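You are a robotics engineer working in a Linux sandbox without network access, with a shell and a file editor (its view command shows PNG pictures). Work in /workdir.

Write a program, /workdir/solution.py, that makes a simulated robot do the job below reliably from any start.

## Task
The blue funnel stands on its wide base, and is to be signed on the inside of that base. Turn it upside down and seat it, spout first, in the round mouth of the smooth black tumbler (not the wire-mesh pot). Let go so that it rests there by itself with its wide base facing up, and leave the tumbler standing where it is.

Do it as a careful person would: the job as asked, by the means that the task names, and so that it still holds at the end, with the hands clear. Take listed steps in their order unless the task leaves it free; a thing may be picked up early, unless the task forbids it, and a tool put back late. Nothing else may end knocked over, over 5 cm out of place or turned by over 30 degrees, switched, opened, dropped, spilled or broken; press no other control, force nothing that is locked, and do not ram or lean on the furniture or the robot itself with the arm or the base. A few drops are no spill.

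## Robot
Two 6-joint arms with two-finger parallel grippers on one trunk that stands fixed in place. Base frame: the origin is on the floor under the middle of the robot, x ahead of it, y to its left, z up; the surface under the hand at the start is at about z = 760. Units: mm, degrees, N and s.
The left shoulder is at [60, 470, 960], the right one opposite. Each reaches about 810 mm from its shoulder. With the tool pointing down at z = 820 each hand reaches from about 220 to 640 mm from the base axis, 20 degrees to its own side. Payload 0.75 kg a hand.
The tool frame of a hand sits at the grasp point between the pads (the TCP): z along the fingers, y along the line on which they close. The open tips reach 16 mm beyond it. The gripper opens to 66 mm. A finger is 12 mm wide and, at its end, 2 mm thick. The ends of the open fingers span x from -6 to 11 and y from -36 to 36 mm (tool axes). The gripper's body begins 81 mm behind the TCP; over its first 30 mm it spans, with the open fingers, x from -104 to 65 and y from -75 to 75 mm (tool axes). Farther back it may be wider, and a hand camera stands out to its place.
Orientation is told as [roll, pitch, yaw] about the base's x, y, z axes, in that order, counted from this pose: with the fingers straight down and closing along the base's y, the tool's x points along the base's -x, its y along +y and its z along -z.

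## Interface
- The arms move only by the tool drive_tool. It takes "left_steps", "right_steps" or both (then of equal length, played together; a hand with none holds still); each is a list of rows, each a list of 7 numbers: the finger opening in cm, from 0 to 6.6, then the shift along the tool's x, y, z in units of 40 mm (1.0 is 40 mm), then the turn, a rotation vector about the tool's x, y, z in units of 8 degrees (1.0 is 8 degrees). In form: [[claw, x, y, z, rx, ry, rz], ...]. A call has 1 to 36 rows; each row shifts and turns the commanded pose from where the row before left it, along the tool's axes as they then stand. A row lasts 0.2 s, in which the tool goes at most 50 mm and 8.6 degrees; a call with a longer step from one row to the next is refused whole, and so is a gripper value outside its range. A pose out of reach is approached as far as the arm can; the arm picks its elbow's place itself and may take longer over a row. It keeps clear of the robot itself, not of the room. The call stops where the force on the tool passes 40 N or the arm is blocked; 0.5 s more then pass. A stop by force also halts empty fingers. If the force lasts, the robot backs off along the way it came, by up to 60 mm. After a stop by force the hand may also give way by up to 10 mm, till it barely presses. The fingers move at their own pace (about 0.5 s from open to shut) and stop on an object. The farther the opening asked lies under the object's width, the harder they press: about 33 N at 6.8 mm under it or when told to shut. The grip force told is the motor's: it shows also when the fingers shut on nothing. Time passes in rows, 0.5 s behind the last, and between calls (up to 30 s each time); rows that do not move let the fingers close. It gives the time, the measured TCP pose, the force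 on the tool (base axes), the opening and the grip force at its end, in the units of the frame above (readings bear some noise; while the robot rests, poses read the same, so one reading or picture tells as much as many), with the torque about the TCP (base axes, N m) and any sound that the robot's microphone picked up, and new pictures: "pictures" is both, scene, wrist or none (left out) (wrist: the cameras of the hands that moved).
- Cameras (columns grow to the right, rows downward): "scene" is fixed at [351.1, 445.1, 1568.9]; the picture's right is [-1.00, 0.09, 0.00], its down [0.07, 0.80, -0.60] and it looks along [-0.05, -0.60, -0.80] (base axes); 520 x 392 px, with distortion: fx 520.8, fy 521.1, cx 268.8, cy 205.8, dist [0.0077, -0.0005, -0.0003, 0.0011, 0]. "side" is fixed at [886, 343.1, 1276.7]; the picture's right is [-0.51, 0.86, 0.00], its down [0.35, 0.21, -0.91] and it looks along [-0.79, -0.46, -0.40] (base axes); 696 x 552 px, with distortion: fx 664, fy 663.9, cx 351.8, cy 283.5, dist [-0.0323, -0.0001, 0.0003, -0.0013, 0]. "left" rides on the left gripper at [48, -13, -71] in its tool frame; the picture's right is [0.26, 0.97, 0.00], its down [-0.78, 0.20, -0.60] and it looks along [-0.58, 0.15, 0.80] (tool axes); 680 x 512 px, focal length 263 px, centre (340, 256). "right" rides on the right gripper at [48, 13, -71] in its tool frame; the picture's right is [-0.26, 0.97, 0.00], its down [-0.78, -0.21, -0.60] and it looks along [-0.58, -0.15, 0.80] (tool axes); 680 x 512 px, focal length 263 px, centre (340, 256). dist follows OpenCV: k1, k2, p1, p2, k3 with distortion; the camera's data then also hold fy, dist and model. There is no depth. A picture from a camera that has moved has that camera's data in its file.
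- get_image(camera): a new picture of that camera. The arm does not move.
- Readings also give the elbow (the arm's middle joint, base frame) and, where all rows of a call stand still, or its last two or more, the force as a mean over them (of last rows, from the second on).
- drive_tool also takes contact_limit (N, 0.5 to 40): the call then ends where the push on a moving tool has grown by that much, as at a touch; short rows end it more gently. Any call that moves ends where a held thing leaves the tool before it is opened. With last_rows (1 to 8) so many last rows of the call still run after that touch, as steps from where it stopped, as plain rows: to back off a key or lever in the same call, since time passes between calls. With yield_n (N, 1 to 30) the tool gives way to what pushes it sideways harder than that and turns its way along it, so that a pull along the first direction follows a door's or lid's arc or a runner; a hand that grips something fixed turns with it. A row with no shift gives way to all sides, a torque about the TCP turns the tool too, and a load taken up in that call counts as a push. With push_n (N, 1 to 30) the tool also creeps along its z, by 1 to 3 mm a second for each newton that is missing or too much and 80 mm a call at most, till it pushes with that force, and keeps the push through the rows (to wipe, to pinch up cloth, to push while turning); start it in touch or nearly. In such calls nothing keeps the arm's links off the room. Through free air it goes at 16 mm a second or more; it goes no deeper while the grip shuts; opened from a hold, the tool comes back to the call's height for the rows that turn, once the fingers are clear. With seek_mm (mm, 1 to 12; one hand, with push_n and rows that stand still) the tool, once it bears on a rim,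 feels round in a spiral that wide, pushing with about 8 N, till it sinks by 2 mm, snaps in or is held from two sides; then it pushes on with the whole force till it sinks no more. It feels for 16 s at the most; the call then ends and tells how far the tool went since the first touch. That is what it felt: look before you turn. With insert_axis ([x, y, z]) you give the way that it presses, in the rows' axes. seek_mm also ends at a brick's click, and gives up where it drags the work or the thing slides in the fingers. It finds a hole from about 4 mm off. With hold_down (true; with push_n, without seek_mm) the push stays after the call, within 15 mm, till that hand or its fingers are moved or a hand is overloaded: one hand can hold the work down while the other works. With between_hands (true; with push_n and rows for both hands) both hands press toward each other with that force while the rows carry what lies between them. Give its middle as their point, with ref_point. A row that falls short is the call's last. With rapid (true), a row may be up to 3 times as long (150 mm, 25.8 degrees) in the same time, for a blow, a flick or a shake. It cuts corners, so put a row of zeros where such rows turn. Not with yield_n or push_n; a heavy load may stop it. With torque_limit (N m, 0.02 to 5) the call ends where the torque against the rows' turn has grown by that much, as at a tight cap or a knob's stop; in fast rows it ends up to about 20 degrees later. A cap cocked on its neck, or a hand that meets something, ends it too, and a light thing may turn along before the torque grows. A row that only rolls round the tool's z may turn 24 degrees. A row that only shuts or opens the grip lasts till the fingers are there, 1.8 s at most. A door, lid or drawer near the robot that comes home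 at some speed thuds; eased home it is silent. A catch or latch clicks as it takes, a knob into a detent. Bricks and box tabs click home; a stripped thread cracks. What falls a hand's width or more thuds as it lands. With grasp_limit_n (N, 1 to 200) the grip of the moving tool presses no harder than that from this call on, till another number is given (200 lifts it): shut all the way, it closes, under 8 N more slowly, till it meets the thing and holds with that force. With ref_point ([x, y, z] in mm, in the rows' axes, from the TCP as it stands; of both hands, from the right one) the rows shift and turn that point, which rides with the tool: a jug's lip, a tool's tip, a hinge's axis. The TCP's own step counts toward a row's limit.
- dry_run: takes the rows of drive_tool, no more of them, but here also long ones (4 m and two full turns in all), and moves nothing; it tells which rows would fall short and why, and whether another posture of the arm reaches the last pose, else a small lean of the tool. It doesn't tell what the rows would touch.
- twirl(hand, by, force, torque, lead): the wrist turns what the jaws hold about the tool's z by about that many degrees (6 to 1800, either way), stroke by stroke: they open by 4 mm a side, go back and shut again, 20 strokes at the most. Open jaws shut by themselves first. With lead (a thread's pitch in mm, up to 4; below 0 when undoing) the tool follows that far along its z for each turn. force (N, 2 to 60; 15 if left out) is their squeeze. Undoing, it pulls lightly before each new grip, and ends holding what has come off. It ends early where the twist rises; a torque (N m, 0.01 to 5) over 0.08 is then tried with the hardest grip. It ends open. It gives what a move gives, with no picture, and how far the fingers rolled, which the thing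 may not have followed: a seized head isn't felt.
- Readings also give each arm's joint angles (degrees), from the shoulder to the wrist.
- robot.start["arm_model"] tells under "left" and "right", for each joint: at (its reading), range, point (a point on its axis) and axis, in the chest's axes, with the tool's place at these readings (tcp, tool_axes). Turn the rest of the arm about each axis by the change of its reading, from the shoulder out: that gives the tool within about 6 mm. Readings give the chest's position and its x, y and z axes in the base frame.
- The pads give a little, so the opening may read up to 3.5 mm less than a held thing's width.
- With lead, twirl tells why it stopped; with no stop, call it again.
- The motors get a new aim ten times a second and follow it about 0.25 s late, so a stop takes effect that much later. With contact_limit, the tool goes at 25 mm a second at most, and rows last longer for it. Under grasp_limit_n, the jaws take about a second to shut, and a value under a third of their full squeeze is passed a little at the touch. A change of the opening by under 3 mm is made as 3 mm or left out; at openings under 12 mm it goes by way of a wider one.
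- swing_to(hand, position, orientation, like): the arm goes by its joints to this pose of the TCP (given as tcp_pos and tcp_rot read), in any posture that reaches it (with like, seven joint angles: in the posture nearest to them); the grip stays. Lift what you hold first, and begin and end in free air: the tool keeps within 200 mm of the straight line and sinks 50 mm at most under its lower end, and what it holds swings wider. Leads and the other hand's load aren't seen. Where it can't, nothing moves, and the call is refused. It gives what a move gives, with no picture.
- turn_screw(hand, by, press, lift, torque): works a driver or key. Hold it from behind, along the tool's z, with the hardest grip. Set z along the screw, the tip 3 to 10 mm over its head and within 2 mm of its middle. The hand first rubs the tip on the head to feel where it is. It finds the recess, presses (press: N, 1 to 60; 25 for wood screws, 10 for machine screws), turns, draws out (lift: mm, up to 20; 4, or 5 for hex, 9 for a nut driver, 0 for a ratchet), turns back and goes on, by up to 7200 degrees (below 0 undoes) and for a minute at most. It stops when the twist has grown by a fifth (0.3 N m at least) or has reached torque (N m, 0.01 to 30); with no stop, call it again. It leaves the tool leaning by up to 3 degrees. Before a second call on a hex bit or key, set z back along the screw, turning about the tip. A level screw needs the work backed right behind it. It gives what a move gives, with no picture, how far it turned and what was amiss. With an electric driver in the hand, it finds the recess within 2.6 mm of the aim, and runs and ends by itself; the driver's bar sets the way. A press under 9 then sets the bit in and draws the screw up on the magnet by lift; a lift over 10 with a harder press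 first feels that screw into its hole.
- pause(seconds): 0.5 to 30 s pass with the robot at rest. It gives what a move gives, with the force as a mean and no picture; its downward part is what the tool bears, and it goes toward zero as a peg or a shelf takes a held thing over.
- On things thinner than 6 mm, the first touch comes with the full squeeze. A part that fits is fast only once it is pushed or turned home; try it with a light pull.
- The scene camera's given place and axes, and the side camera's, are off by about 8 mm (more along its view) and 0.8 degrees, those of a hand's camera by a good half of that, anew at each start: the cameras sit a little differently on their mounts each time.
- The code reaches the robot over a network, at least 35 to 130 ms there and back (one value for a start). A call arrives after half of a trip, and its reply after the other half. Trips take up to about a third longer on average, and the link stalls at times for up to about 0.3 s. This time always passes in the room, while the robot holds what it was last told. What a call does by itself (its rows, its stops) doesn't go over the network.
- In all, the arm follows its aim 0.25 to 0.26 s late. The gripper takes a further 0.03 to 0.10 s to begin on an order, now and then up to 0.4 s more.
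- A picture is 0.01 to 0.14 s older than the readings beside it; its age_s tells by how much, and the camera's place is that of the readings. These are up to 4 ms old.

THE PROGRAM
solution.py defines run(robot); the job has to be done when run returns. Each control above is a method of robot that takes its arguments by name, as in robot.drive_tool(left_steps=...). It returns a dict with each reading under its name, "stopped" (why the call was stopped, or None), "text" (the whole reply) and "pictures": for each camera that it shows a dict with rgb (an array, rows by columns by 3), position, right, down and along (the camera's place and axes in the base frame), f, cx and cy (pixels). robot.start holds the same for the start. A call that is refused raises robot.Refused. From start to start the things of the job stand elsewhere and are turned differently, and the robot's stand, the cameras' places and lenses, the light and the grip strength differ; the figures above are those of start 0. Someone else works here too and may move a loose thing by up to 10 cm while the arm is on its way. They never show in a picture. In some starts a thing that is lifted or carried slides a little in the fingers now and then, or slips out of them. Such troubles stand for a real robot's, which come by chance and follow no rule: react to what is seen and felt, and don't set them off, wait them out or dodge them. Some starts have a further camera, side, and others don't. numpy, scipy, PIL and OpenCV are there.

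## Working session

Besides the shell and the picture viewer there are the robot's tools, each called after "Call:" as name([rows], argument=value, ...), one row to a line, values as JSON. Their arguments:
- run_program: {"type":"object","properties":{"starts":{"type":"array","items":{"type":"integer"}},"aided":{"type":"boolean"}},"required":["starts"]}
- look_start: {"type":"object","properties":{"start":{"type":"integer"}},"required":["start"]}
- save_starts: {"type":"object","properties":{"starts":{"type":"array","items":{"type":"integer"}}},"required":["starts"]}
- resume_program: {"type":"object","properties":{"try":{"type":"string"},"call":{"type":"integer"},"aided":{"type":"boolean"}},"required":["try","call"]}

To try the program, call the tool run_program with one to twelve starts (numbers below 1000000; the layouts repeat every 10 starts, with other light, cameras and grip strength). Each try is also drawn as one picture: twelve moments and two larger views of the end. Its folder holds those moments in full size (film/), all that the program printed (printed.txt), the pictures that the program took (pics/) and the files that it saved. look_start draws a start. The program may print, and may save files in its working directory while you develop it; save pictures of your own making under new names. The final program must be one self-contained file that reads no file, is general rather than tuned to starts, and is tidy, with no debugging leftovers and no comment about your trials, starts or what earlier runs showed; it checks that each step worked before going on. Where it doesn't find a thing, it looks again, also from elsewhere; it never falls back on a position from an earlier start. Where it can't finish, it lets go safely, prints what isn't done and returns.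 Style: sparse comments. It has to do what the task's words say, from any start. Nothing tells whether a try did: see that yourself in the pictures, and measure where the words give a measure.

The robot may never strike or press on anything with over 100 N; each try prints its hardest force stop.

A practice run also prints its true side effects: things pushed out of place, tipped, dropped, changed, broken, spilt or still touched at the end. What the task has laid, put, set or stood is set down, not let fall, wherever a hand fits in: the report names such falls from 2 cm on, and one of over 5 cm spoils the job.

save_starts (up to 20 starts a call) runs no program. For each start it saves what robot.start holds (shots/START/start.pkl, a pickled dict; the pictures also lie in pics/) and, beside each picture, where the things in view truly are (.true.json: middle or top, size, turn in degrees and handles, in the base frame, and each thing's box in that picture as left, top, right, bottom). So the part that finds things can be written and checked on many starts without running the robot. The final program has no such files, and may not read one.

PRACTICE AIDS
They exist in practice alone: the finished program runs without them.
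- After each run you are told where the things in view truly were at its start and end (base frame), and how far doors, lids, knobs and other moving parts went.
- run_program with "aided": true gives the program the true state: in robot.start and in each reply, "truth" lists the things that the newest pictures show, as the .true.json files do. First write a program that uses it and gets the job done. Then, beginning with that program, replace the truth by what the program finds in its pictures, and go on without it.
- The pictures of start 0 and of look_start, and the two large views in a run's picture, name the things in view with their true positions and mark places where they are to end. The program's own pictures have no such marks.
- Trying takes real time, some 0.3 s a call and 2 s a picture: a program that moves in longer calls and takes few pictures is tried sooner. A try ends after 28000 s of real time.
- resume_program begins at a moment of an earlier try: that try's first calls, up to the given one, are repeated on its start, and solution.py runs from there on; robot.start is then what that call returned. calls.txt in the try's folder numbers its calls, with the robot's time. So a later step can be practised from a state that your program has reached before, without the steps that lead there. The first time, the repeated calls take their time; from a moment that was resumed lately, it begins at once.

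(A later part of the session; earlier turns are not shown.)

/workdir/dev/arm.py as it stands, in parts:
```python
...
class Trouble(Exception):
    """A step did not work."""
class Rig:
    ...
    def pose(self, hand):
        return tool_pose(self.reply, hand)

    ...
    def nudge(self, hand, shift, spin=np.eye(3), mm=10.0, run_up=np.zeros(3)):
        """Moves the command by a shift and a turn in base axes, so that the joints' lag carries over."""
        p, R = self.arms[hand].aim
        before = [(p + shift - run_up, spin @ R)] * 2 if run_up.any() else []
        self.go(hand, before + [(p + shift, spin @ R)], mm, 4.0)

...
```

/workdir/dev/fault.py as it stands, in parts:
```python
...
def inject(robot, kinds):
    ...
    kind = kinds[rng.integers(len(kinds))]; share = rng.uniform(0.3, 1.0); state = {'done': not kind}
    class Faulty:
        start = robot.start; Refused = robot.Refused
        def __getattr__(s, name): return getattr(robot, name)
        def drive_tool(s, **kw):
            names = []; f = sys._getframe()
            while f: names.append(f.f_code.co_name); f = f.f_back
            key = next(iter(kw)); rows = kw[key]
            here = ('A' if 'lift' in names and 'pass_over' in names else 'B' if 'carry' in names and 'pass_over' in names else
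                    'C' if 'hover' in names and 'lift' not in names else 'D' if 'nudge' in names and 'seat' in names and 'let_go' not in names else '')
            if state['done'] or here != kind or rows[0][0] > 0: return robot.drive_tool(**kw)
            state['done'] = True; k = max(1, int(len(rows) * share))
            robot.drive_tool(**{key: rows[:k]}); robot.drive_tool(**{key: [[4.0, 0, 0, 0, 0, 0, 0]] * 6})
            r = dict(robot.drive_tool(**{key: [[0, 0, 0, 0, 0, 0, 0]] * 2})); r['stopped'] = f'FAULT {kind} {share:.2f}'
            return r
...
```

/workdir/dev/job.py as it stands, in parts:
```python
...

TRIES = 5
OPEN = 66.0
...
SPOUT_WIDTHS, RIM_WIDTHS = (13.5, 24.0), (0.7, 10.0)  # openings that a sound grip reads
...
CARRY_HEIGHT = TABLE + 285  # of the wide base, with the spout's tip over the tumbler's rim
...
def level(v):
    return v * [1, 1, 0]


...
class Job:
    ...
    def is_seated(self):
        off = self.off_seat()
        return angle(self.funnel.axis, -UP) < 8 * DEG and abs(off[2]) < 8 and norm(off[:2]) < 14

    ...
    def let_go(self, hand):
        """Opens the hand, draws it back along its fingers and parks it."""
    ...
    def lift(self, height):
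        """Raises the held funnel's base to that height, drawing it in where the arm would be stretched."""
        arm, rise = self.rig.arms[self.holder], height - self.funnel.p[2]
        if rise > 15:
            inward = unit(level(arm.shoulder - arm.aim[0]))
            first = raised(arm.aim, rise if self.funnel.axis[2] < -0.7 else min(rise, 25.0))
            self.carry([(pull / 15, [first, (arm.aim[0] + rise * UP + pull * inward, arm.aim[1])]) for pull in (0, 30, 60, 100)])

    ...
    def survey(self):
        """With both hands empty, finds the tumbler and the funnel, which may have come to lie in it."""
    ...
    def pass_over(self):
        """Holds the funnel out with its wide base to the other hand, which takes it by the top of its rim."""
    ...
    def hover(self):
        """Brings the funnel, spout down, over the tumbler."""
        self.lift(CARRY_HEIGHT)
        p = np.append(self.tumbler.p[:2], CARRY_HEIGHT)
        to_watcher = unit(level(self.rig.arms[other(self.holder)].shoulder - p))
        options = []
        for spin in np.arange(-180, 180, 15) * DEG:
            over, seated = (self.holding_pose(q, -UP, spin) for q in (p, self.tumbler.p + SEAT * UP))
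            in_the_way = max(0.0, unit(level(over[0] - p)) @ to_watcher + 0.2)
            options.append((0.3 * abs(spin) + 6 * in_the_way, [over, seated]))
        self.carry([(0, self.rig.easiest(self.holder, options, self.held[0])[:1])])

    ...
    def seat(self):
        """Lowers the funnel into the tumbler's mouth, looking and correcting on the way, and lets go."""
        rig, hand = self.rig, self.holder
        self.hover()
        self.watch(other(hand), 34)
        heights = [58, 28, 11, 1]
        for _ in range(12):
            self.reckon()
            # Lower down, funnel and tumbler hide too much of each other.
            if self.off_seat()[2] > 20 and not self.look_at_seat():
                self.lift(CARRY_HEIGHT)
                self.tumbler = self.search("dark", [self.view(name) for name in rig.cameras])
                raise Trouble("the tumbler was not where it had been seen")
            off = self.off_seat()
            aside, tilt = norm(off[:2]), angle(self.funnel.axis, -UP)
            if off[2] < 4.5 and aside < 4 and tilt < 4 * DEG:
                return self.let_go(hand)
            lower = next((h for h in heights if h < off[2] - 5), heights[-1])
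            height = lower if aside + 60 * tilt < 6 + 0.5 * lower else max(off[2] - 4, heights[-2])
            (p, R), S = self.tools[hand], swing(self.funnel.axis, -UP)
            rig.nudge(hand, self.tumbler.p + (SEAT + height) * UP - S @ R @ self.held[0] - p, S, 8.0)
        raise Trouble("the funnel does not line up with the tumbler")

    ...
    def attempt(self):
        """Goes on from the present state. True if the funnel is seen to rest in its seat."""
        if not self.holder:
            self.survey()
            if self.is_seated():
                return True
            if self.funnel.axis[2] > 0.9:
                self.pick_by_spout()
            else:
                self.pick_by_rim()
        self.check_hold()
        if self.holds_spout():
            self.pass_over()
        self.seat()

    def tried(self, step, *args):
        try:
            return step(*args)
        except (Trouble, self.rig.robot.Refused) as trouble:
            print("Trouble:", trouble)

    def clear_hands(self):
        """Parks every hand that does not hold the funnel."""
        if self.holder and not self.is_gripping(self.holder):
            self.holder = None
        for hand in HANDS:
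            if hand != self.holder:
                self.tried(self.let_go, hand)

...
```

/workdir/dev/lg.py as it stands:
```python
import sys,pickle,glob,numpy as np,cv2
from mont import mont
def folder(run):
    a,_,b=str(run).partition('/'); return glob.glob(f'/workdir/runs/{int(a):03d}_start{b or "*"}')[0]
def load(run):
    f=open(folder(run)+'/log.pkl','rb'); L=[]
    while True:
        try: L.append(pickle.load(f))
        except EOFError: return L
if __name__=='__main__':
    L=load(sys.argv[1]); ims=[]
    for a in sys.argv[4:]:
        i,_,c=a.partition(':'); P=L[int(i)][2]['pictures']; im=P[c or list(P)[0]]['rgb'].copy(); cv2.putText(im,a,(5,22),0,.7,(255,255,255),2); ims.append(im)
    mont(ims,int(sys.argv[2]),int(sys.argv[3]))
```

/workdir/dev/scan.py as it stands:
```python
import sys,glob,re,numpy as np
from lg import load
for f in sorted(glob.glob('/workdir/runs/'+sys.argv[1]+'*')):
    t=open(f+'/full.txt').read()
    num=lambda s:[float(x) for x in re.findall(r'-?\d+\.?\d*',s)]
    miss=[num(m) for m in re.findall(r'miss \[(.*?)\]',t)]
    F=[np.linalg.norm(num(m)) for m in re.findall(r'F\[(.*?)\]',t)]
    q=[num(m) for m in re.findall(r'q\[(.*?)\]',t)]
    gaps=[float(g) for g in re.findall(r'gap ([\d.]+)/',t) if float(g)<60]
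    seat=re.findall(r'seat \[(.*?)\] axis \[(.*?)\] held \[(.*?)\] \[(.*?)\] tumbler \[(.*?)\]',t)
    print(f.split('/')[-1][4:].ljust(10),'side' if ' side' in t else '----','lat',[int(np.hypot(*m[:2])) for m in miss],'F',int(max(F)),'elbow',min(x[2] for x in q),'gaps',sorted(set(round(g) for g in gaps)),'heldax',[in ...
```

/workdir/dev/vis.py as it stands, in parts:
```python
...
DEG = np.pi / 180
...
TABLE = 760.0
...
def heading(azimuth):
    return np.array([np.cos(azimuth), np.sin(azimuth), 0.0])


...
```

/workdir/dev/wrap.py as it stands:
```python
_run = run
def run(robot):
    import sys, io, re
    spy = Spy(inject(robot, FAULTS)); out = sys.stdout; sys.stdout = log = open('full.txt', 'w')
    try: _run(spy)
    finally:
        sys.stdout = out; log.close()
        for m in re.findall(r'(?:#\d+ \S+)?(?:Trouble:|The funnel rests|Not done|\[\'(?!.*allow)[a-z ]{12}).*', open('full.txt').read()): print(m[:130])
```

View /workdir/runs/014_start5023/film.png

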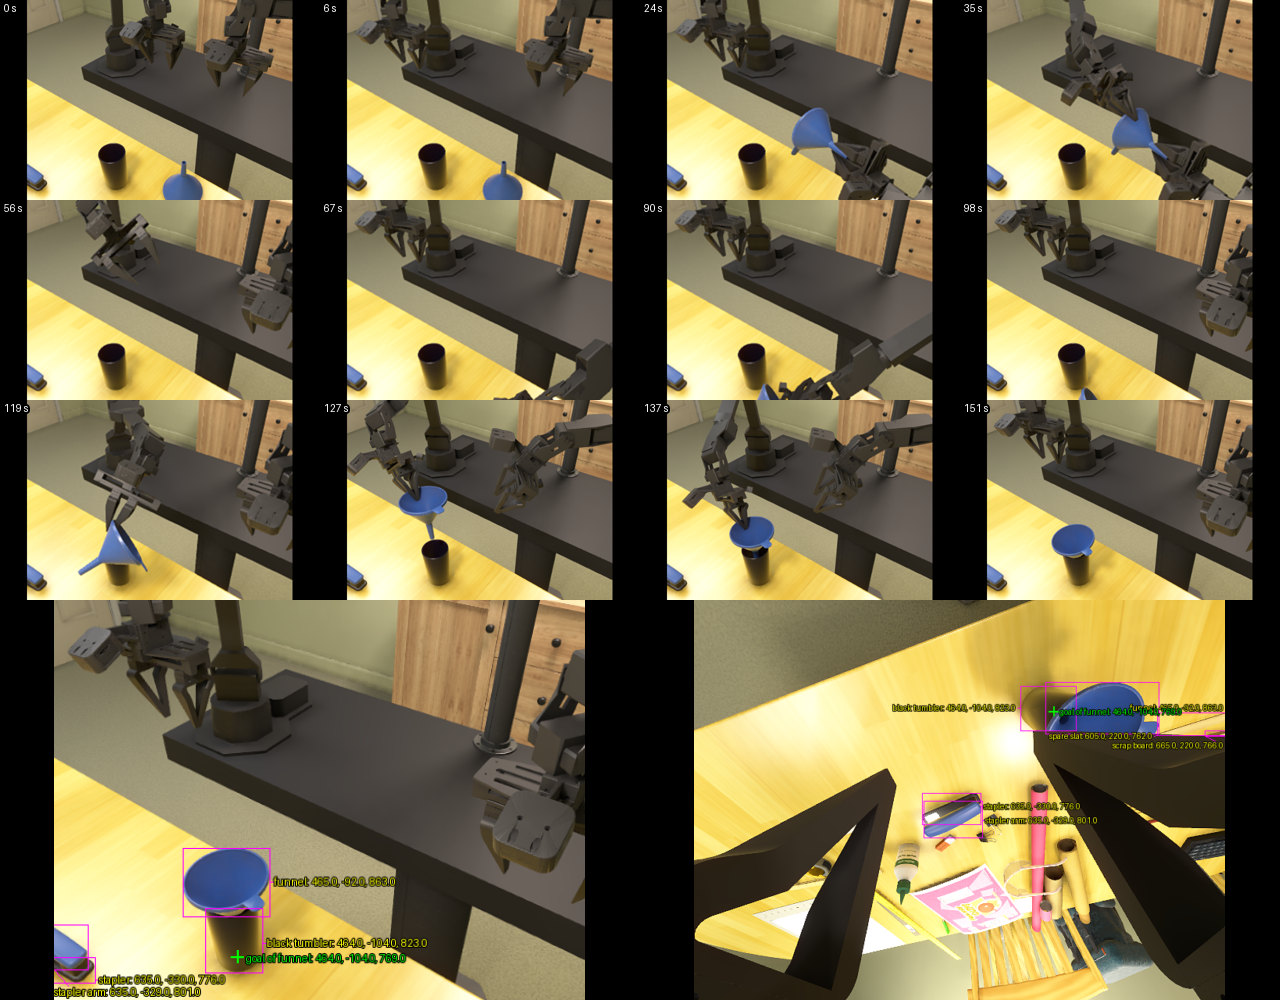

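```bash
cd /workdir/dev; python - <<'EOF'
s=open('job.py').read()
s=s.replace("""            if off[2] < 4.5 and aside < 4 and tilt < 4 * DEG:
                return self.let_go(hand)
""","""            if off[2] < 4.5 and aside < 4 and tilt < 4 * DEG:
                return self.let_go(hand)
            if off[2] < 90 and aside > 24:
                self.lift(CARRY_HEIGHT)
                raise Trouble("the spout missed the tumbler's mouth")
""")
s=s.replace("""        self.lift(CARRY_HEIGHT)
        away = level(self.spot - self.tumbler.p)""","""        self.tried(self.lift, CARRY_HEIGHT)
        away = level(self.spot - self.tumbler.p)""")
s=s.replace("""            self.pass_over()
        self.seat()
""","""            self.pass_over()
        self.seat()
        self.clear_hands()
        self.survey()
        return self.is_seated()
""")
s=s.replace("TRIES = 5","TRIES = 8")
open('job.py','w').write(s)
s=open('fault.py').read()
s=s.replace("""    class Faulty:
        start = robot.start; Refused""","""    first = dict(robot.start); first['pictures'] = {k: v for k, v in first['pictures'].items() if k != 'side' or not NOSIDE}
    if kind == 'T':
        old = Job.hover
        def hover(s):
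            if not state['done']:
                state['done'] = True; d = rng.uniform(40, 100) * heading(rng.uniform(0, 6.3)); s.tumbler.p = s.tumbler.p + d; print('Trouble: FAULT T', d)
            old(s)
        Job.hover = hover
    class Faulty:
        start = first; Refused""")
open('fault.py','w').write(s)
EOF
cat > mk.sh <<'EOF'
cd /workdir/dev; (cat vis.py arm.py job.py dbg.py fault.py; echo "FAULTS = '$1' or ['']; NOSIDE = '$2'"; cat wrap.py) > ../solution.py; python -m py_compile ../solution.py && echo built
EOF
sh mk.sh DT 1; for s in ../shots/*/; do ls $s/pics | grep -c side.png; done | tr '\n' ' '; grep -L side ../runs/01[34]*/full.txt
```

```text
built
1 1 1 1 1 1 1 1 1 1 1 1 1 1 1 1 1 1 1 1 
```

Call:
run_program(starts=[6000,6011,6022,6033,6044,6055,6066,6077,6088,6099])

```text
start 6000: the program ran to its end; ended at 79 s after 55 calls; force stops 0; side effects: none; picture: runs/015_start6000/film.png
truly, at the start (base frame, mm): funnel middle [421.0, 122.0, 822.0], turned -78.0 degrees; black tumbler middle [430.0, -50.0, 823.0], turned 90.0 degrees; spare slat middle [555.0, 270.0, 762.0], turned 91.0 degrees; scrap board middle [615.0, 270.0, 766.0], turned 88.0 degrees
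truly, at the end (base frame, mm): funnel middle [422.0, -52.0, 863.0], turned -154.0 degrees; black tumbler middle [430.0, -50.0, 823.0], turned 90.0 degrees; stapler arm middle [585.0, -278.0, 801.0], turned to -0.0 degrees (shut 0.0, open 9.0); spare slat middle [555.0, 270.0, 762.0], turned 91.0 degrees; stapler middle [585.0, -280.0, 776.0], turned 98.0 degrees; scrap board middle [615.0, 270.0, 766.0], turned 88.0 degrees; glue nozzle cap middle [675.0, -430.0, 896.0], turned -110.0 degrees; pencil middle [390.0, 510.0, 764.0], turned 110.0 degrees; binder clip handle middle [662.0, -189.0, 779.0], turned to -0.0 degrees (shut 0.0, open 42.0); marker pen middle [461.0, 545.0, 769.0], turned -76.0 degrees; bamboo skewer middle [674.0, 260.0, 761.0], turned 90.0 degrees; binder clip middle [664.0, -188.0, 767.0], turned 110.0 degrees; white glue bottle middle [675.0, -430.0, 823.0], turned -110.0 degrees; bamboo skewer middle [689.0, 241.0, 761.0], turned 89.0 degrees
truly, parts that move: stapler arm turns from 0 (shut) to 9 (open) degrees: -0 at the start, -0 to -0 on the way, -0 at the end; binder clip handle turns from 0 (shut) to 42 (open) degrees: -0 at the start, -0 to -0 on the way, -0 at the end; binder clip handle turns from 0 (shut) to 42 (open) degrees: -0 at the start, -0 to -0 on the way, -0 at the end; binder clip handle turns from 0 (shut) to 42 (open) degrees: -0 at the start, -0 to -0 on the way, -0 at the end; left glasses arm turns from 0 (shut) to 72 (open) degrees: 0 at the start, 0 to 0 on the way, 0 at the end
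Trouble: the right arm stopped: FAULT D 0.96
The funnel rests in the tumbler.

start 6011: the program ran to its end; ended at 75 s after 55 calls; force stops 0; side effects: none; picture: runs/015_start6011/film.png
truly, at the start (base frame, mm): funnel middle [471.0, 205.0, 822.0], turned -75.0 degrees; black tumbler middle [480.0, -100.0, 823.0], turned 90.0 degrees; spare slat middle [605.0, 220.0, 762.0], turned 91.0 degrees
truly, at the end (base frame, mm): funnel middle [468.0, -101.0, 864.0], turned -172.0 degrees; black tumbler middle [479.0, -99.0, 823.0], turned 90.0 degrees; pencil middle [440.0, 460.0, 764.0], turned 110.0 degrees; stapler arm middle [635.0, -329.0, 801.0], turned to -0.0 degrees (shut 0.0, open 9.0); spare slat middle [605.0, 220.0, 762.0], turned 91.0 degrees; stapler middle [635.0, -330.0, 776.0], turned 98.0 degrees; marker pen middle [511.0, 495.0, 769.0], turned -76.0 degrees; scrap board middle [665.0, 220.0, 766.0], turned 88.0 degrees; marker cap middle [499.0, 544.0, 769.0], turned -76.0 degrees; binder clip handle middle [712.0, -239.0, 779.0], turned to -0.0 degrees (shut 0.0, open 42.0)
truly, parts that move: stapler arm turns from 0 (shut) to 9 (open) degrees: -0 at the start, -0 to -0 on the way, -0 at the end; binder clip handle turns from 0 (shut) to 42 (open) degrees: -0 at the start, -0 to -0 on the way, -0 at the end
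Trouble: the right arm stopped: FAULT D 0.82
The funnel rests in the tumbler.

start 6022: the program ran to its end; ended at 98 s after 80 calls; force stops 0; side effects: none; picture: runs/015_start6022/film.png
truly, at the start (base frame, mm): funnel middle [473.0, 220.0, 822.0], turned 114.0 degrees; black tumbler middle [480.0, -50.0, 823.0], turned 90.0 degrees; spare slat middle [605.0, 270.0, 762.0], turned 91.0 degrees
truly, at the end (base frame, mm): funnel middle [488.0, -46.0, 863.0], turned 19.0 degrees; black tumbler middle [480.0, -50.0, 823.0], turned 90.0 degrees; stapler arm middle [635.0, -279.0, 801.0], turned to -0.0 degrees (shut 0.0, open 9.0); spare slat middle [605.0, 270.0, 762.0], turned 91.0 degrees; stapler middle [635.0, -280.0, 776.0], turned 98.0 degrees; pencil middle [440.0, 510.0, 764.0], turned 110.0 degrees; glue nozzle cap middle [725.0, -430.0, 896.0], turned -110.0 degrees; scrap board middle [665.0, 270.0, 766.0], turned 88.0 degrees; marker pen middle [511.0, 545.0, 769.0], turned -76.0 degrees; binder clip handle middle [712.0, -189.0, 779.0], turned to -0.0 degrees (shut 0.0, open 42.0)
truly, parts that move: stapler arm turns from 0 (shut) to 9 (open) degrees: -0 at the start, -0 to -0 on the way, -0 at the end; binder clip handle turns from 0 (shut) to 42 (open) degrees: -0 at the start, -0 to -0 on the way, -0 at the end; binder clip handle turns from 0 (shut) to 42 (open) degrees: -0 at the start, -0 to -0 on the way, -0 at the end; binder clip handle turns from 0 (shut) to 42 (open) degrees: -0 at the start, -0 to -0 on the way, -0 at the end; left glasses arm turns from 0 (shut) to 72 (open) degrees: 0 at the start, 0 to 0 on the way, 0 at the end
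#35 rightTrouble: FAULT T [75.6  4.1  0. ]
#46 leftTrouble: the tumbler was not where it had been seen
The funnel rests in the tumbler.

start 6033: the program ran to its end; ended at 80 s after 55 calls; force stops 0; side effects: none; picture: runs/015_start6033/film.png
truly, at the start (base frame, mm): funnel middle [402.0, 79.0, 822.0], turned 13.0 degrees; black tumbler middle [480.0, -100.0, 823.0], turned 90.0 degrees; spare slat middle [605.0, 220.0, 762.0], turned 91.0 degrees; pencil middle [440.0, 460.0, 764.0], turned 110.0 degrees
truly, at the end (base frame, mm): funnel middle [482.0, -90.0, 863.0], turned 105.0 degrees; black tumbler middle [482.0, -100.0, 823.0], turned 88.0 degrees; spare slat middle [605.0, 220.0, 762.0], turned 91.0 degrees; stapler arm middle [635.0, -329.0, 801.0], turned to -0.0 degrees (shut 0.0, open 9.0); stapler middle [635.0, -330.0, 776.0], turned 98.0 degrees; scrap board middle [665.0, 220.0, 766.0], turned 88.0 degrees
truly, parts that move: stapler arm turns from 0 (shut) to 9 (open) degrees: -0 at the start, -0 to -0 on the way, -0 at the end; binder clip handle turns from 0 (shut) to 42 (open) degrees: -0 at the start, -0 to -0 on the way, -0 at the end
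Trouble: the right arm stopped: FAULT D 0.38
The funnel rests in the tumbler.

start 6044: the program ran to its end; ended at 112 s after 92 calls; force stops 0; side effects: none; picture: runs/015_start6044/film.png
truly, at the start (base frame, mm): funnel middle [366.0, 76.0, 822.0], turned -165.0 degrees; black tumbler middle [430.0, -250.0, 823.0], turned 90.0 degrees; pencil middle [390.0, 310.0, 764.0], turned 110.0 degrees; spare slat middle [555.0, 70.0, 762.0], turned 91.0 degrees
truly, at the end (base frame, mm): funnel middle [435.0, -260.0, 864.0], turned -73.0 degrees; black tumbler middle [430.0, -250.0, 823.0], turned 90.0 degrees; pencil middle [390.0, 310.0, 764.0], turned 110.0 degrees; spare slat middle [555.0, 70.0, 762.0], turned 91.0 degrees; stapler arm middle [585.0, -479.0, 801.0], turned to -0.0 degrees (shut 0.0, open 9.0); scrap board middle [615.0, 70.0, 766.0], turned 88.0 degrees; stapler middle [585.0, -480.0, 776.0], turned 98.0 degrees; binder clip handle middle [662.0, -389.0, 779.0], turned to -0.0 degrees (shut 0.0, open 42.0)
truly, parts that move: stapler arm turns from 0 (shut) to 9 (open) degrees: -0 at the start, -0 to -0 on the way, -0 at the end; binder clip handle turns from 0 (shut) to 42 (open) degrees: -0 at the start, -0 to -0 on the way, -0 at the end; binder clip handle turns from 0 (shut) to 42 (open) degrees: -0 at the start, -0 to -0 on the way, -0 at the end; binder clip handle turns from 0 (shut) to 42 (open) degrees: -0 at the start, -0 to -0 on the way, -0 at the end; left glasses arm turns from 0 (shut) to 72 (open) degrees: 0 at the start, 0 to 0 on the way, 0 at the end
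['stopped in row 6 (left hand): the held thing left the tool; the commanded pose is now the measured one']
Trouble: the left arm stopped: stopped in row 6 (left hand): the held thing left the tool; the commanded pose is now the measured 
#55 rightTrouble: FAULT T [-37.9 -32.7   0. ]
The funnel rests in the tumbler.

start 6055: the program ran to its end; ended at 99 s after 78 calls; force stops 0; side effects: none; picture: runs/015_start6055/film.png
truly, at the start (base frame, mm): funnel middle [520.0, 189.0, 822.0], turned 71.0 degrees; black tumbler middle [530.0, -50.0, 823.0], turned 90.0 degrees; spare slat middle [655.0, 270.0, 762.0], turned 91.0 degrees; pencil middle [490.0, 510.0, 764.0], turned 110.0 degrees
truly, at the end (base frame, mm): funnel middle [530.0, -41.0, 863.0], turned 90.0 degrees; black tumbler middle [530.0, -50.0, 823.0], turned 90.0 degrees; stapler arm middle [685.0, -279.0, 801.0], turned to -0.0 degrees (shut 0.0, open 9.0); pencil middle [490.0, 510.0, 764.0], turned 110.0 degrees; spare slat middle [655.0, 270.0, 762.0], turned 91.0 degrees; stapler middle [685.0, -280.0, 776.0], turned 98.0 degrees
truly, parts that move: stapler arm turns from 0 (shut) to 9 (open) degrees: -0 at the start, -0 to -0 on the way, -0 at the end; binder clip handle turns from 0 (shut) to 42 (open) degrees: -0 at the start, -0 to -0 on the way, -0 at the end; left glasses arm turns from 0 (shut) to 72 (open) degrees: 0 at the start, 0 to 0 on the way, 0 at the end
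#9 leftTrouble: the funnel has moved
#45 rightTrouble: FAULT T [-70.6  66.9   0. ]
The funnel rests in the tumbler.

start 6066: the program ran to its end; ended at 87 s after 67 calls; force stops 0; side effects: none; picture: runs/015_start6066/film.png
truly, at the start (base frame, mm): funnel middle [329.0, 170.0, 822.0], turned -122.0 degrees; black tumbler middle [430.0, 0.0, 823.0], turned 90.0 degrees; spare slat middle [555.0, 320.0, 762.0], turned 91.0 degrees; scrap board middle [615.0, 320.0, 766.0], turned 88.0 degrees; stapler arm middle [585.0, -229.0, 801.0], turned to -0.0 degrees (shut 0.0, open 9.0); pencil middle [390.0, 560.0, 764.0], turned 110.0 degrees
truly, at the end (base frame, mm): funnel middle [421.0, 0.0, 863.0], turned -162.0 degrees; black tumbler middle [430.0, 0.0, 823.0], turned 90.0 degrees; stapler arm middle [585.0, -229.0, 801.0], turned to -0.0 degrees (shut 0.0, open 9.0); spare slat middle [555.0, 320.0, 762.0], turned 91.0 degrees; glue nozzle cap middle [675.0, -380.0, 896.0], turned -110.0 degrees; stapler middle [585.0, -230.0, 776.0], turned 98.0 degrees; scrap board middle [615.0, 320.0, 766.0], turned 88.0 degrees; white glue bottle middle [675.0, -380.0, 823.0], turned -110.0 degrees; glue stick cap middle [635.0, -500.0, 842.0], turned -70.0 degrees; bone folder middle [555.0, -465.0, 763.0], turned 96.0 degrees; bamboo skewer middle [674.0, 309.0, 761.0], turned 90.0 degrees; binder clip handle middle [662.0, -139.0, 779.0], turned to -0.0 degrees (shut 0.0, open 42.0); bamboo skewer middle [689.0, 291.0, 761.0], turned 89.0 degrees; eraser middle [690.0, -280.0, 766.0], turned 120.0 degrees
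truly, parts that move: stapler arm turns from 0 (shut) to 9 (open) degrees: -0 at the start, -0 to -0 on the way, -0 at the end; binder clip handle turns from 0 (shut) to 42 (open) degrees: -0 at the start, -0 to -0 on the way, -0 at the end; binder clip handle turns from 0 (shut) to 42 (open) degrees: -0 at the start, -0 to -0 on the way, -0 at the end; binder clip handle turns from 0 (shut) to 42 (open) degrees: -0 at the start, -0 to -0 on the way, -0 at the end; left glasses arm turns from 0 (shut) to 72 (open) degrees: 0 at the start, 0 to 0 on the way, 0 at the end
#9 leftTrouble: the funnel has moved
Trouble: the right arm stopped: FAULT D 0.96
The funnel rests in the tumbler.

start 6077: the program ran to its end; ended at 93 s after 78 calls; force stops 0; side effects: none; picture: runs/015_start6077/film.png
truly, at the start (base frame, mm): funnel middle [456.0, 152.0, 822.0], turned 104.0 degrees; black tumbler middle [430.0, -50.0, 823.0], turned 90.0 degrees; spare slat middle [555.0, 270.0, 762.0], turned 91.0 degrees; scrap board middle [615.0, 270.0, 766.0], turned 88.0 degrees; pencil middle [390.0, 510.0, 764.0], turned 110.0 degrees; marker pen middle [461.0, 545.0, 769.0], turned -76.0 degrees
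truly, at the end (base frame, mm): funnel middle [435.0, -44.0, 863.0], turned 43.0 degrees; black tumbler middle [430.0, -50.0, 823.0], turned 90.0 degrees; stapler arm middle [585.0, -279.0, 801.0], turned to -0.0 degrees (shut 0.0, open 9.0); spare slat middle [555.0, 270.0, 762.0], turned 91.0 degrees; stapler middle [585.0, -280.0, 776.0], turned 98.0 degrees; glue nozzle cap middle [675.0, -430.0, 896.0], turned -110.0 degrees; scrap board middle [615.0, 270.0, 766.0], turned 88.0 degrees; pencil middle [390.0, 510.0, 764.0], turned 110.0 degrees; binder clip handle middle [662.0, -189.0, 779.0], turned to -0.0 degrees (shut 0.0, open 42.0); marker pen middle [461.0, 545.0, 769.0], turned -76.0 degrees; white glue bottle middle [675.0, -430.0, 823.0], turned -110.0 degrees; bamboo skewer middle [674.0, 259.0, 761.0], turned 90.0 degrees; binder clip handle middle [705.0, -218.0, 779.0], turned to -0.0 degrees (shut 0.0, open 42.0); eraser middle [690.0, -330.0, 766.0], turned 120.0 degrees; bone folder middle [555.0, -515.0, 763.0], turned 96.0 degrees; bamboo skewer middle [689.0, 241.0, 761.0], turned 89.0 degrees
truly, parts that move: stapler arm turns from 0 (shut) to 9 (open) degrees: -0 at the start, -0 to -0 on the way, -0 at the end; binder clip handle turns from 0 (shut) to 42 (open) degrees: -0 at the start, -0 to -0 on the way, -0 at the end; binder clip handle turns from 0 (shut) to 42 (open) degrees: -0 at the start, -0 to -0 on the way, -0 at the end; binder clip handle turns from 0 (shut) to 42 (open) degrees: -0 at the start, -0 to -0 on the way, -0 at the end; left glasses arm turns from 0 (shut) to 72 (open) degrees: 0 at the start, 0 to 0 on the way, 0 at the end
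#34 rightTrouble: FAULT T [ 61.9 -42.5   0. ]
#45 leftTrouble: the tumbler was not where it had been seen
The funnel rests in the tumbler.

start 6088: the program ran to its end; ended at 91 s after 75 calls; force stops 0; side effects: none; picture: runs/015_start6088/film.png
truly, at the start (base frame, mm): funnel middle [505.0, 210.0, 822.0], turned -97.0 degrees; black tumbler middle [530.0, -50.0, 823.0], turned 90.0 degrees; spare slat middle [655.0, 270.0, 762.0], turned 91.0 degrees; pencil middle [490.0, 510.0, 764.0], turned 110.0 degrees
truly, at the end (base frame, mm): funnel middle [538.0, -52.0, 863.0], turned -32.0 degrees; black tumbler middle [530.0, -50.0, 823.0], turned 90.0 degrees; stapler arm middle [685.0, -279.0, 801.0], turned to -0.0 degrees (shut 0.0, open 9.0); pencil middle [490.0, 510.0, 764.0], turned 110.0 degrees; spare slat middle [655.0, 270.0, 762.0], turned 91.0 degrees; stapler middle [685.0, -280.0, 776.0], turned 98.0 degrees
truly, parts that move: stapler arm turns from 0 (shut) to 9 (open) degrees: -0 at the start, -0 to -0 on the way, -0 at the end; binder clip handle turns from 0 (shut) to 42 (open) degrees: -0 at the start, -0 to -0 on the way, -0 at the end; left glasses arm turns from 0 (shut) to 72 (open) degrees: 0 at the start, 0 to 0 on the way, 0 at the end
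#34 rightTrouble: FAULT T [-7.2 42.4  0. ]
The funnel rests in the tumbler.

start 6099: the program ran to its end; ended at 100 s after 77 calls; force stops 0; side effects: none; picture: runs/015_start6099/film.png
truly, at the start (base frame, mm): funnel middle [416.0, 91.0, 822.0], turned 85.0 degrees; black tumbler middle [530.0, -50.0, 823.0], turned 90.0 degrees
truly, at the end (base frame, mm): funnel middle [537.0, -44.0, 863.0], turned 31.0 degrees; black tumbler middle [530.0, -50.0, 823.0], turned 90.0 degrees; stapler arm middle [685.0, -279.0, 801.0], turned to -0.0 degrees (shut 0.0, open 9.0); spare slat middle [655.0, 270.0, 762.0], turned 91.0 degrees; stapler middle [685.0, -280.0, 776.0], turned 98.0 degrees
truly, parts that move: stapler arm turns from 0 (shut) to 9 (open) degrees: -0 at the start, -0 to -0 on the way, -0 at the end; binder clip handle turns from 0 (shut) to 42 (open) degrees: -0 at the start, -0 to -0 on the way, -0 at the end; binder clip handle turns from 0 (shut) to 42 (open) degrees: -0 at the start, -0 to -0 on the way, -0 at the end; binder clip handle turns from 0 (shut) to 42 (open) degrees: -0 at the start, -0 to -0 on the way, -0 at the end; left glasses arm turns from 0 (shut) to 72 (open) degrees: 0 at the start, 0 to 0 on the way, 0 at the end
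#35 rightTrouble: FAULT T [-16.6 -81.1   0. ]
#48 leftTrouble: the tumbler was not where it had been seen
The funnel rests in the tumbler.
```

```bash
cd /workdir/dev; sed -n 8,26p ../runs/015_start6044/full.txt | cut -c1-170; python scan.py 015; grep -h -A7 "FAULT T" ../runs/015_start6055/full.txt | cut -c1-250
```

```text
  #11 t11.3 l n4 p[382.  83. 886.] q[51. 35. 71. -2. 75. -2.] F[ 3. -2.  6.] gap 66.0/0.1  
  #12 left    miss [ 2.2 -1.2 28.1] [-0.4 -0.9 -0.4]
  #13 t12.9 l n4 p[379.  84. 858.] q[51. 36. 75. -2. 70. -0.] F[ 3. -3.  6.] gap 66.0/0.0  
  #14 left    miss [-0.8  0.1  0.5] [0.2 0.1 0.2]
  #15 t14.5 l n2 p[379.  84. 858.] q[51. 36. 75. -2. 69. -0.] F[ 2. -1.  6.] gap 16.8/26.8  
  #16 left  #17 t17.0 l n8 p[377.  88. 963.] q[51. 32. 62. -2. 90. -1.] F[ 7. -8.  5.] gap 0.0/21.2 stopped in row 6 (left hand): the held thing left the tool; the comman
Trouble: the left arm stopped: stopped in row 6 (left hand): the held thing left the tool; the commanded pose is now the measured one
  #18 t18.6 l n2 p[376.  87. 962.] q[51. 32. 62. -2. 89. -1.] F[ 5. -8.  4.] gap 65.8/0.1  
  #19 t21.8 l n13 p[ 384.  259. 1073.] q[33.  6. 80.  0. 95. 33.] F[10. -7.  1.] gap 65.8/0.1  
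  #20 t22.9 r n3 p[ 378. -262. 1083.] q[33.  4. 81.  0. 95. 33.] F[-3. -2. -4.] gap 66.0/0.0  
  #21 scene  #22 right  #23 left    found [393.5  84.3 760. ] [ 0. -0.  1.] tab [-0.8 -0.6 -0. ] tumbler [ 432.3 -254.   760. ]
  #24 t26.6 r n3 p[ 378. -262. 1084.] q[33.  4. 81.  0. 95. 33.] F[-3. -2. -2.] gap 66.0/0.1  
  #25 t29.0 l n9 p[394.  83. 971.] q[49. 32. 60. -0. 88.  1.] F[-15.  18.  -7.] gap 65.8/0.0  
  #26 left  #27 left    miss [  3.2  -7.2 114.3] [-1.4  1.6  0.6]
  #28 t31.4 l n7 p[389.  78. 916.] q[50. 35. 66. -1. 80.  1.] F[ 2. -3.  6.] gap 65.8/0.1  
  #29 left    miss [ 2.6 -3.4 58.5] [-1.2  0.4 -0.3]
  #30 t33.2 l n5 p[384.  77. 884.] q[51. 36. 70. -2. 75.  2.] F[ 2. -3.  6.] gap 65.8/0.0  
  #31 left    miss [ 0.5  1.  25.6] [-0.  -0.5 -0.1]
  #32 t34.8 l n4 p[384.  78. 860.] q[51. 37. 73. -2. 71.  3.] F[ 2. -3.  6.] gap 65.8/0.0  
start6000  ---- lat [8, 3, 2, 2, 9, 4, 0, 2] F 24 elbow 51.0 gaps [0, 4, 14, 17] heldax [2, 2] end [-0.9, -1.4, 1.0] [1.4, 3.5]
start6011  ---- lat [13, 6, 2, 2, 18, 4, 4, 1] F 23 elbow 66.0 gaps [0, 4, 14, 15, 17] heldax [1, 1] end [-1.0, 0.3, 1.5] [-0.6, -0.4]
start6022  ---- lat [12, 2, 1, 0, 22, 6, 1, 4] F 25 elbow 55.0 gaps [2, 17] heldax [3, 2, 2, 3, 3] end [1.2, -0.5, 0.2] [-1.8, 1.8]
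start6033  ---- lat [6, 1, 2, 0, 9, 1, 2, 0] F 23 elbow 52.0 gaps [0, 2, 16, 17] heldax [4, 4] end [-0.9, -1.6, -0.2] [5.8, -0.2]
start6044  ---- lat [28, 3, 2, 0, 7, 4, 1, 0, 31, 6, 2, 1] F 24 elbow 53.0 gaps [0, 2, 17] heldax [8, 8, 8, 8, 8, 8] end [-1.3, 0.9, 1.0] [3.1, -2.1]
start6055  ---- lat [15, 16, 2, 3, 1, 11, 1, 3, 2] F 28 elbow 46.0 gaps [2, 17] heldax [8, 8, 8, 9, 9] end [0.5, -0.5, -1.4] [0.5, -1.8]
start6066  ---- lat [13, 14, 2, 2, 0, 18, 4, 0, 1] F 25 elbow 69.0 gaps [0, 4, 16] heldax [1, 1] end [2.2, -3.0, -0.4] [2.2, 3.2]
start6077  ---- lat [2, 3, 0, 0, 18, 1, 2, 1] F 28 elbow 51.0 gaps [4, 17] heldax [2, 2, 2, 2, 2] end [0.1, 0.4, 1.1] [-2.4, -1.1]
start6088  ---- lat [14, 3, 0, 0, 4, 1, 1, 0] F 30 elbow 46.0 gaps [4, 17] heldax [1, 0, 0, 0, 0, 0, 0] end [5.5, -5.3, -3.7] [-2.7, 3.7]
start6099  ---- lat [13, 4, 1, 0, 21, 2, 3, 1] F 25 elbow 58.0 gaps [4, 17] heldax [3, 3, 3, 3] end [0.8, -1.2, 0.9] [-0.6, 0.5]
  #45 rightTrouble: FAULT T [-70.6  66.9   0. ]
  #46 t53.6 r n4 p[ 412.   62. 1081.] q[48. 31. 55. 34. 54. 45.] F[ -7. -10.  -8.] gap 2.3/32.9  
  #47 right  #48 t60.6 r n31 p[ 452.  -50. 1025.] q[  40.   29.   60.   23.   70. -138.] F[-7. -5. -6.] gap 2.0/33.0  
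  #49 right  #50 t63.6 l n11 p[ 366.  129. 1050.] q[ 48.  -3. 103.   1.  43.  -2.] F[ 12. -13.   4.] gap 66.1/0.0  
    reckon [ -0.3  -3.2 114.8] axis [  2.8  -3.2 -57.1]
  #51 right  #52 scene  #53 left    met [('right', 0, 313, 390), ('scene', 0, 212, 239), ('left', 0, 318, 361), ('left', 1, 267, 281)]
    seat [-62.   45.8 134. ] axis [ -0.2   3.3 -57.2] held [  4.  -46.9  11. ] [ 8.1 54.4 83.5] tumbler [526.2 -60.  759.9]
  #54 t67.5 r n11 p[ 514.  -98. 1036.] q[  32.   36.   46.   22.   80. -142.] F[-23. -14. -10.] gap 2.0/33.4  
```

```bash
cd /workdir/dev; python - <<'EOF'
s=open('fault.py').read()
s=s.replace("""    class Faulty:
""","""    if kind == 'R':
        old = Job.is_seated
        def is_seated(s):
            if old(s) and not state['done']: state['done'] = True; print('Trouble: FAULT R'); return False
            return old(s)
        Job.is_seated = is_seated
    if kind == 'S':
        old = Job.pass_over; state['n'] = 0
        def pass_over(s):
            state['n'] += 1
            if not state['done']:
                s.lift(TABLE + 155); down = Job.set_down
                def set_down(s): state['done'] = True; down(s)
                Job.set_down = set_down; raise Trouble('FAULT S')
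            old(s)
        Job.pass_over = pass_over
    if kind in 'MN' and kind:
        old = Job.take
        def take(s, hand, widths):
            if not state['done'] and (widths is SPOUT_WIDTHS) == (kind == 'M'):
                state['done'] = True; print('Trouble: FAULT', kind); R = s.rig.pose(hand)[1]
                s.rig.nudge(hand, R @ ([rng.choice([-1, 1]) * rng.uniform(6, 14), 0, 0] if kind == 'M' else [0, 0, -rng.uniform(22, 36)]))
            old(s, hand, widths)
        Job.take = take
    class Faulty:
""")
open('fault.py','w').write(s)
EOF
sh mk.sh RRSMN
```

```text
built
```

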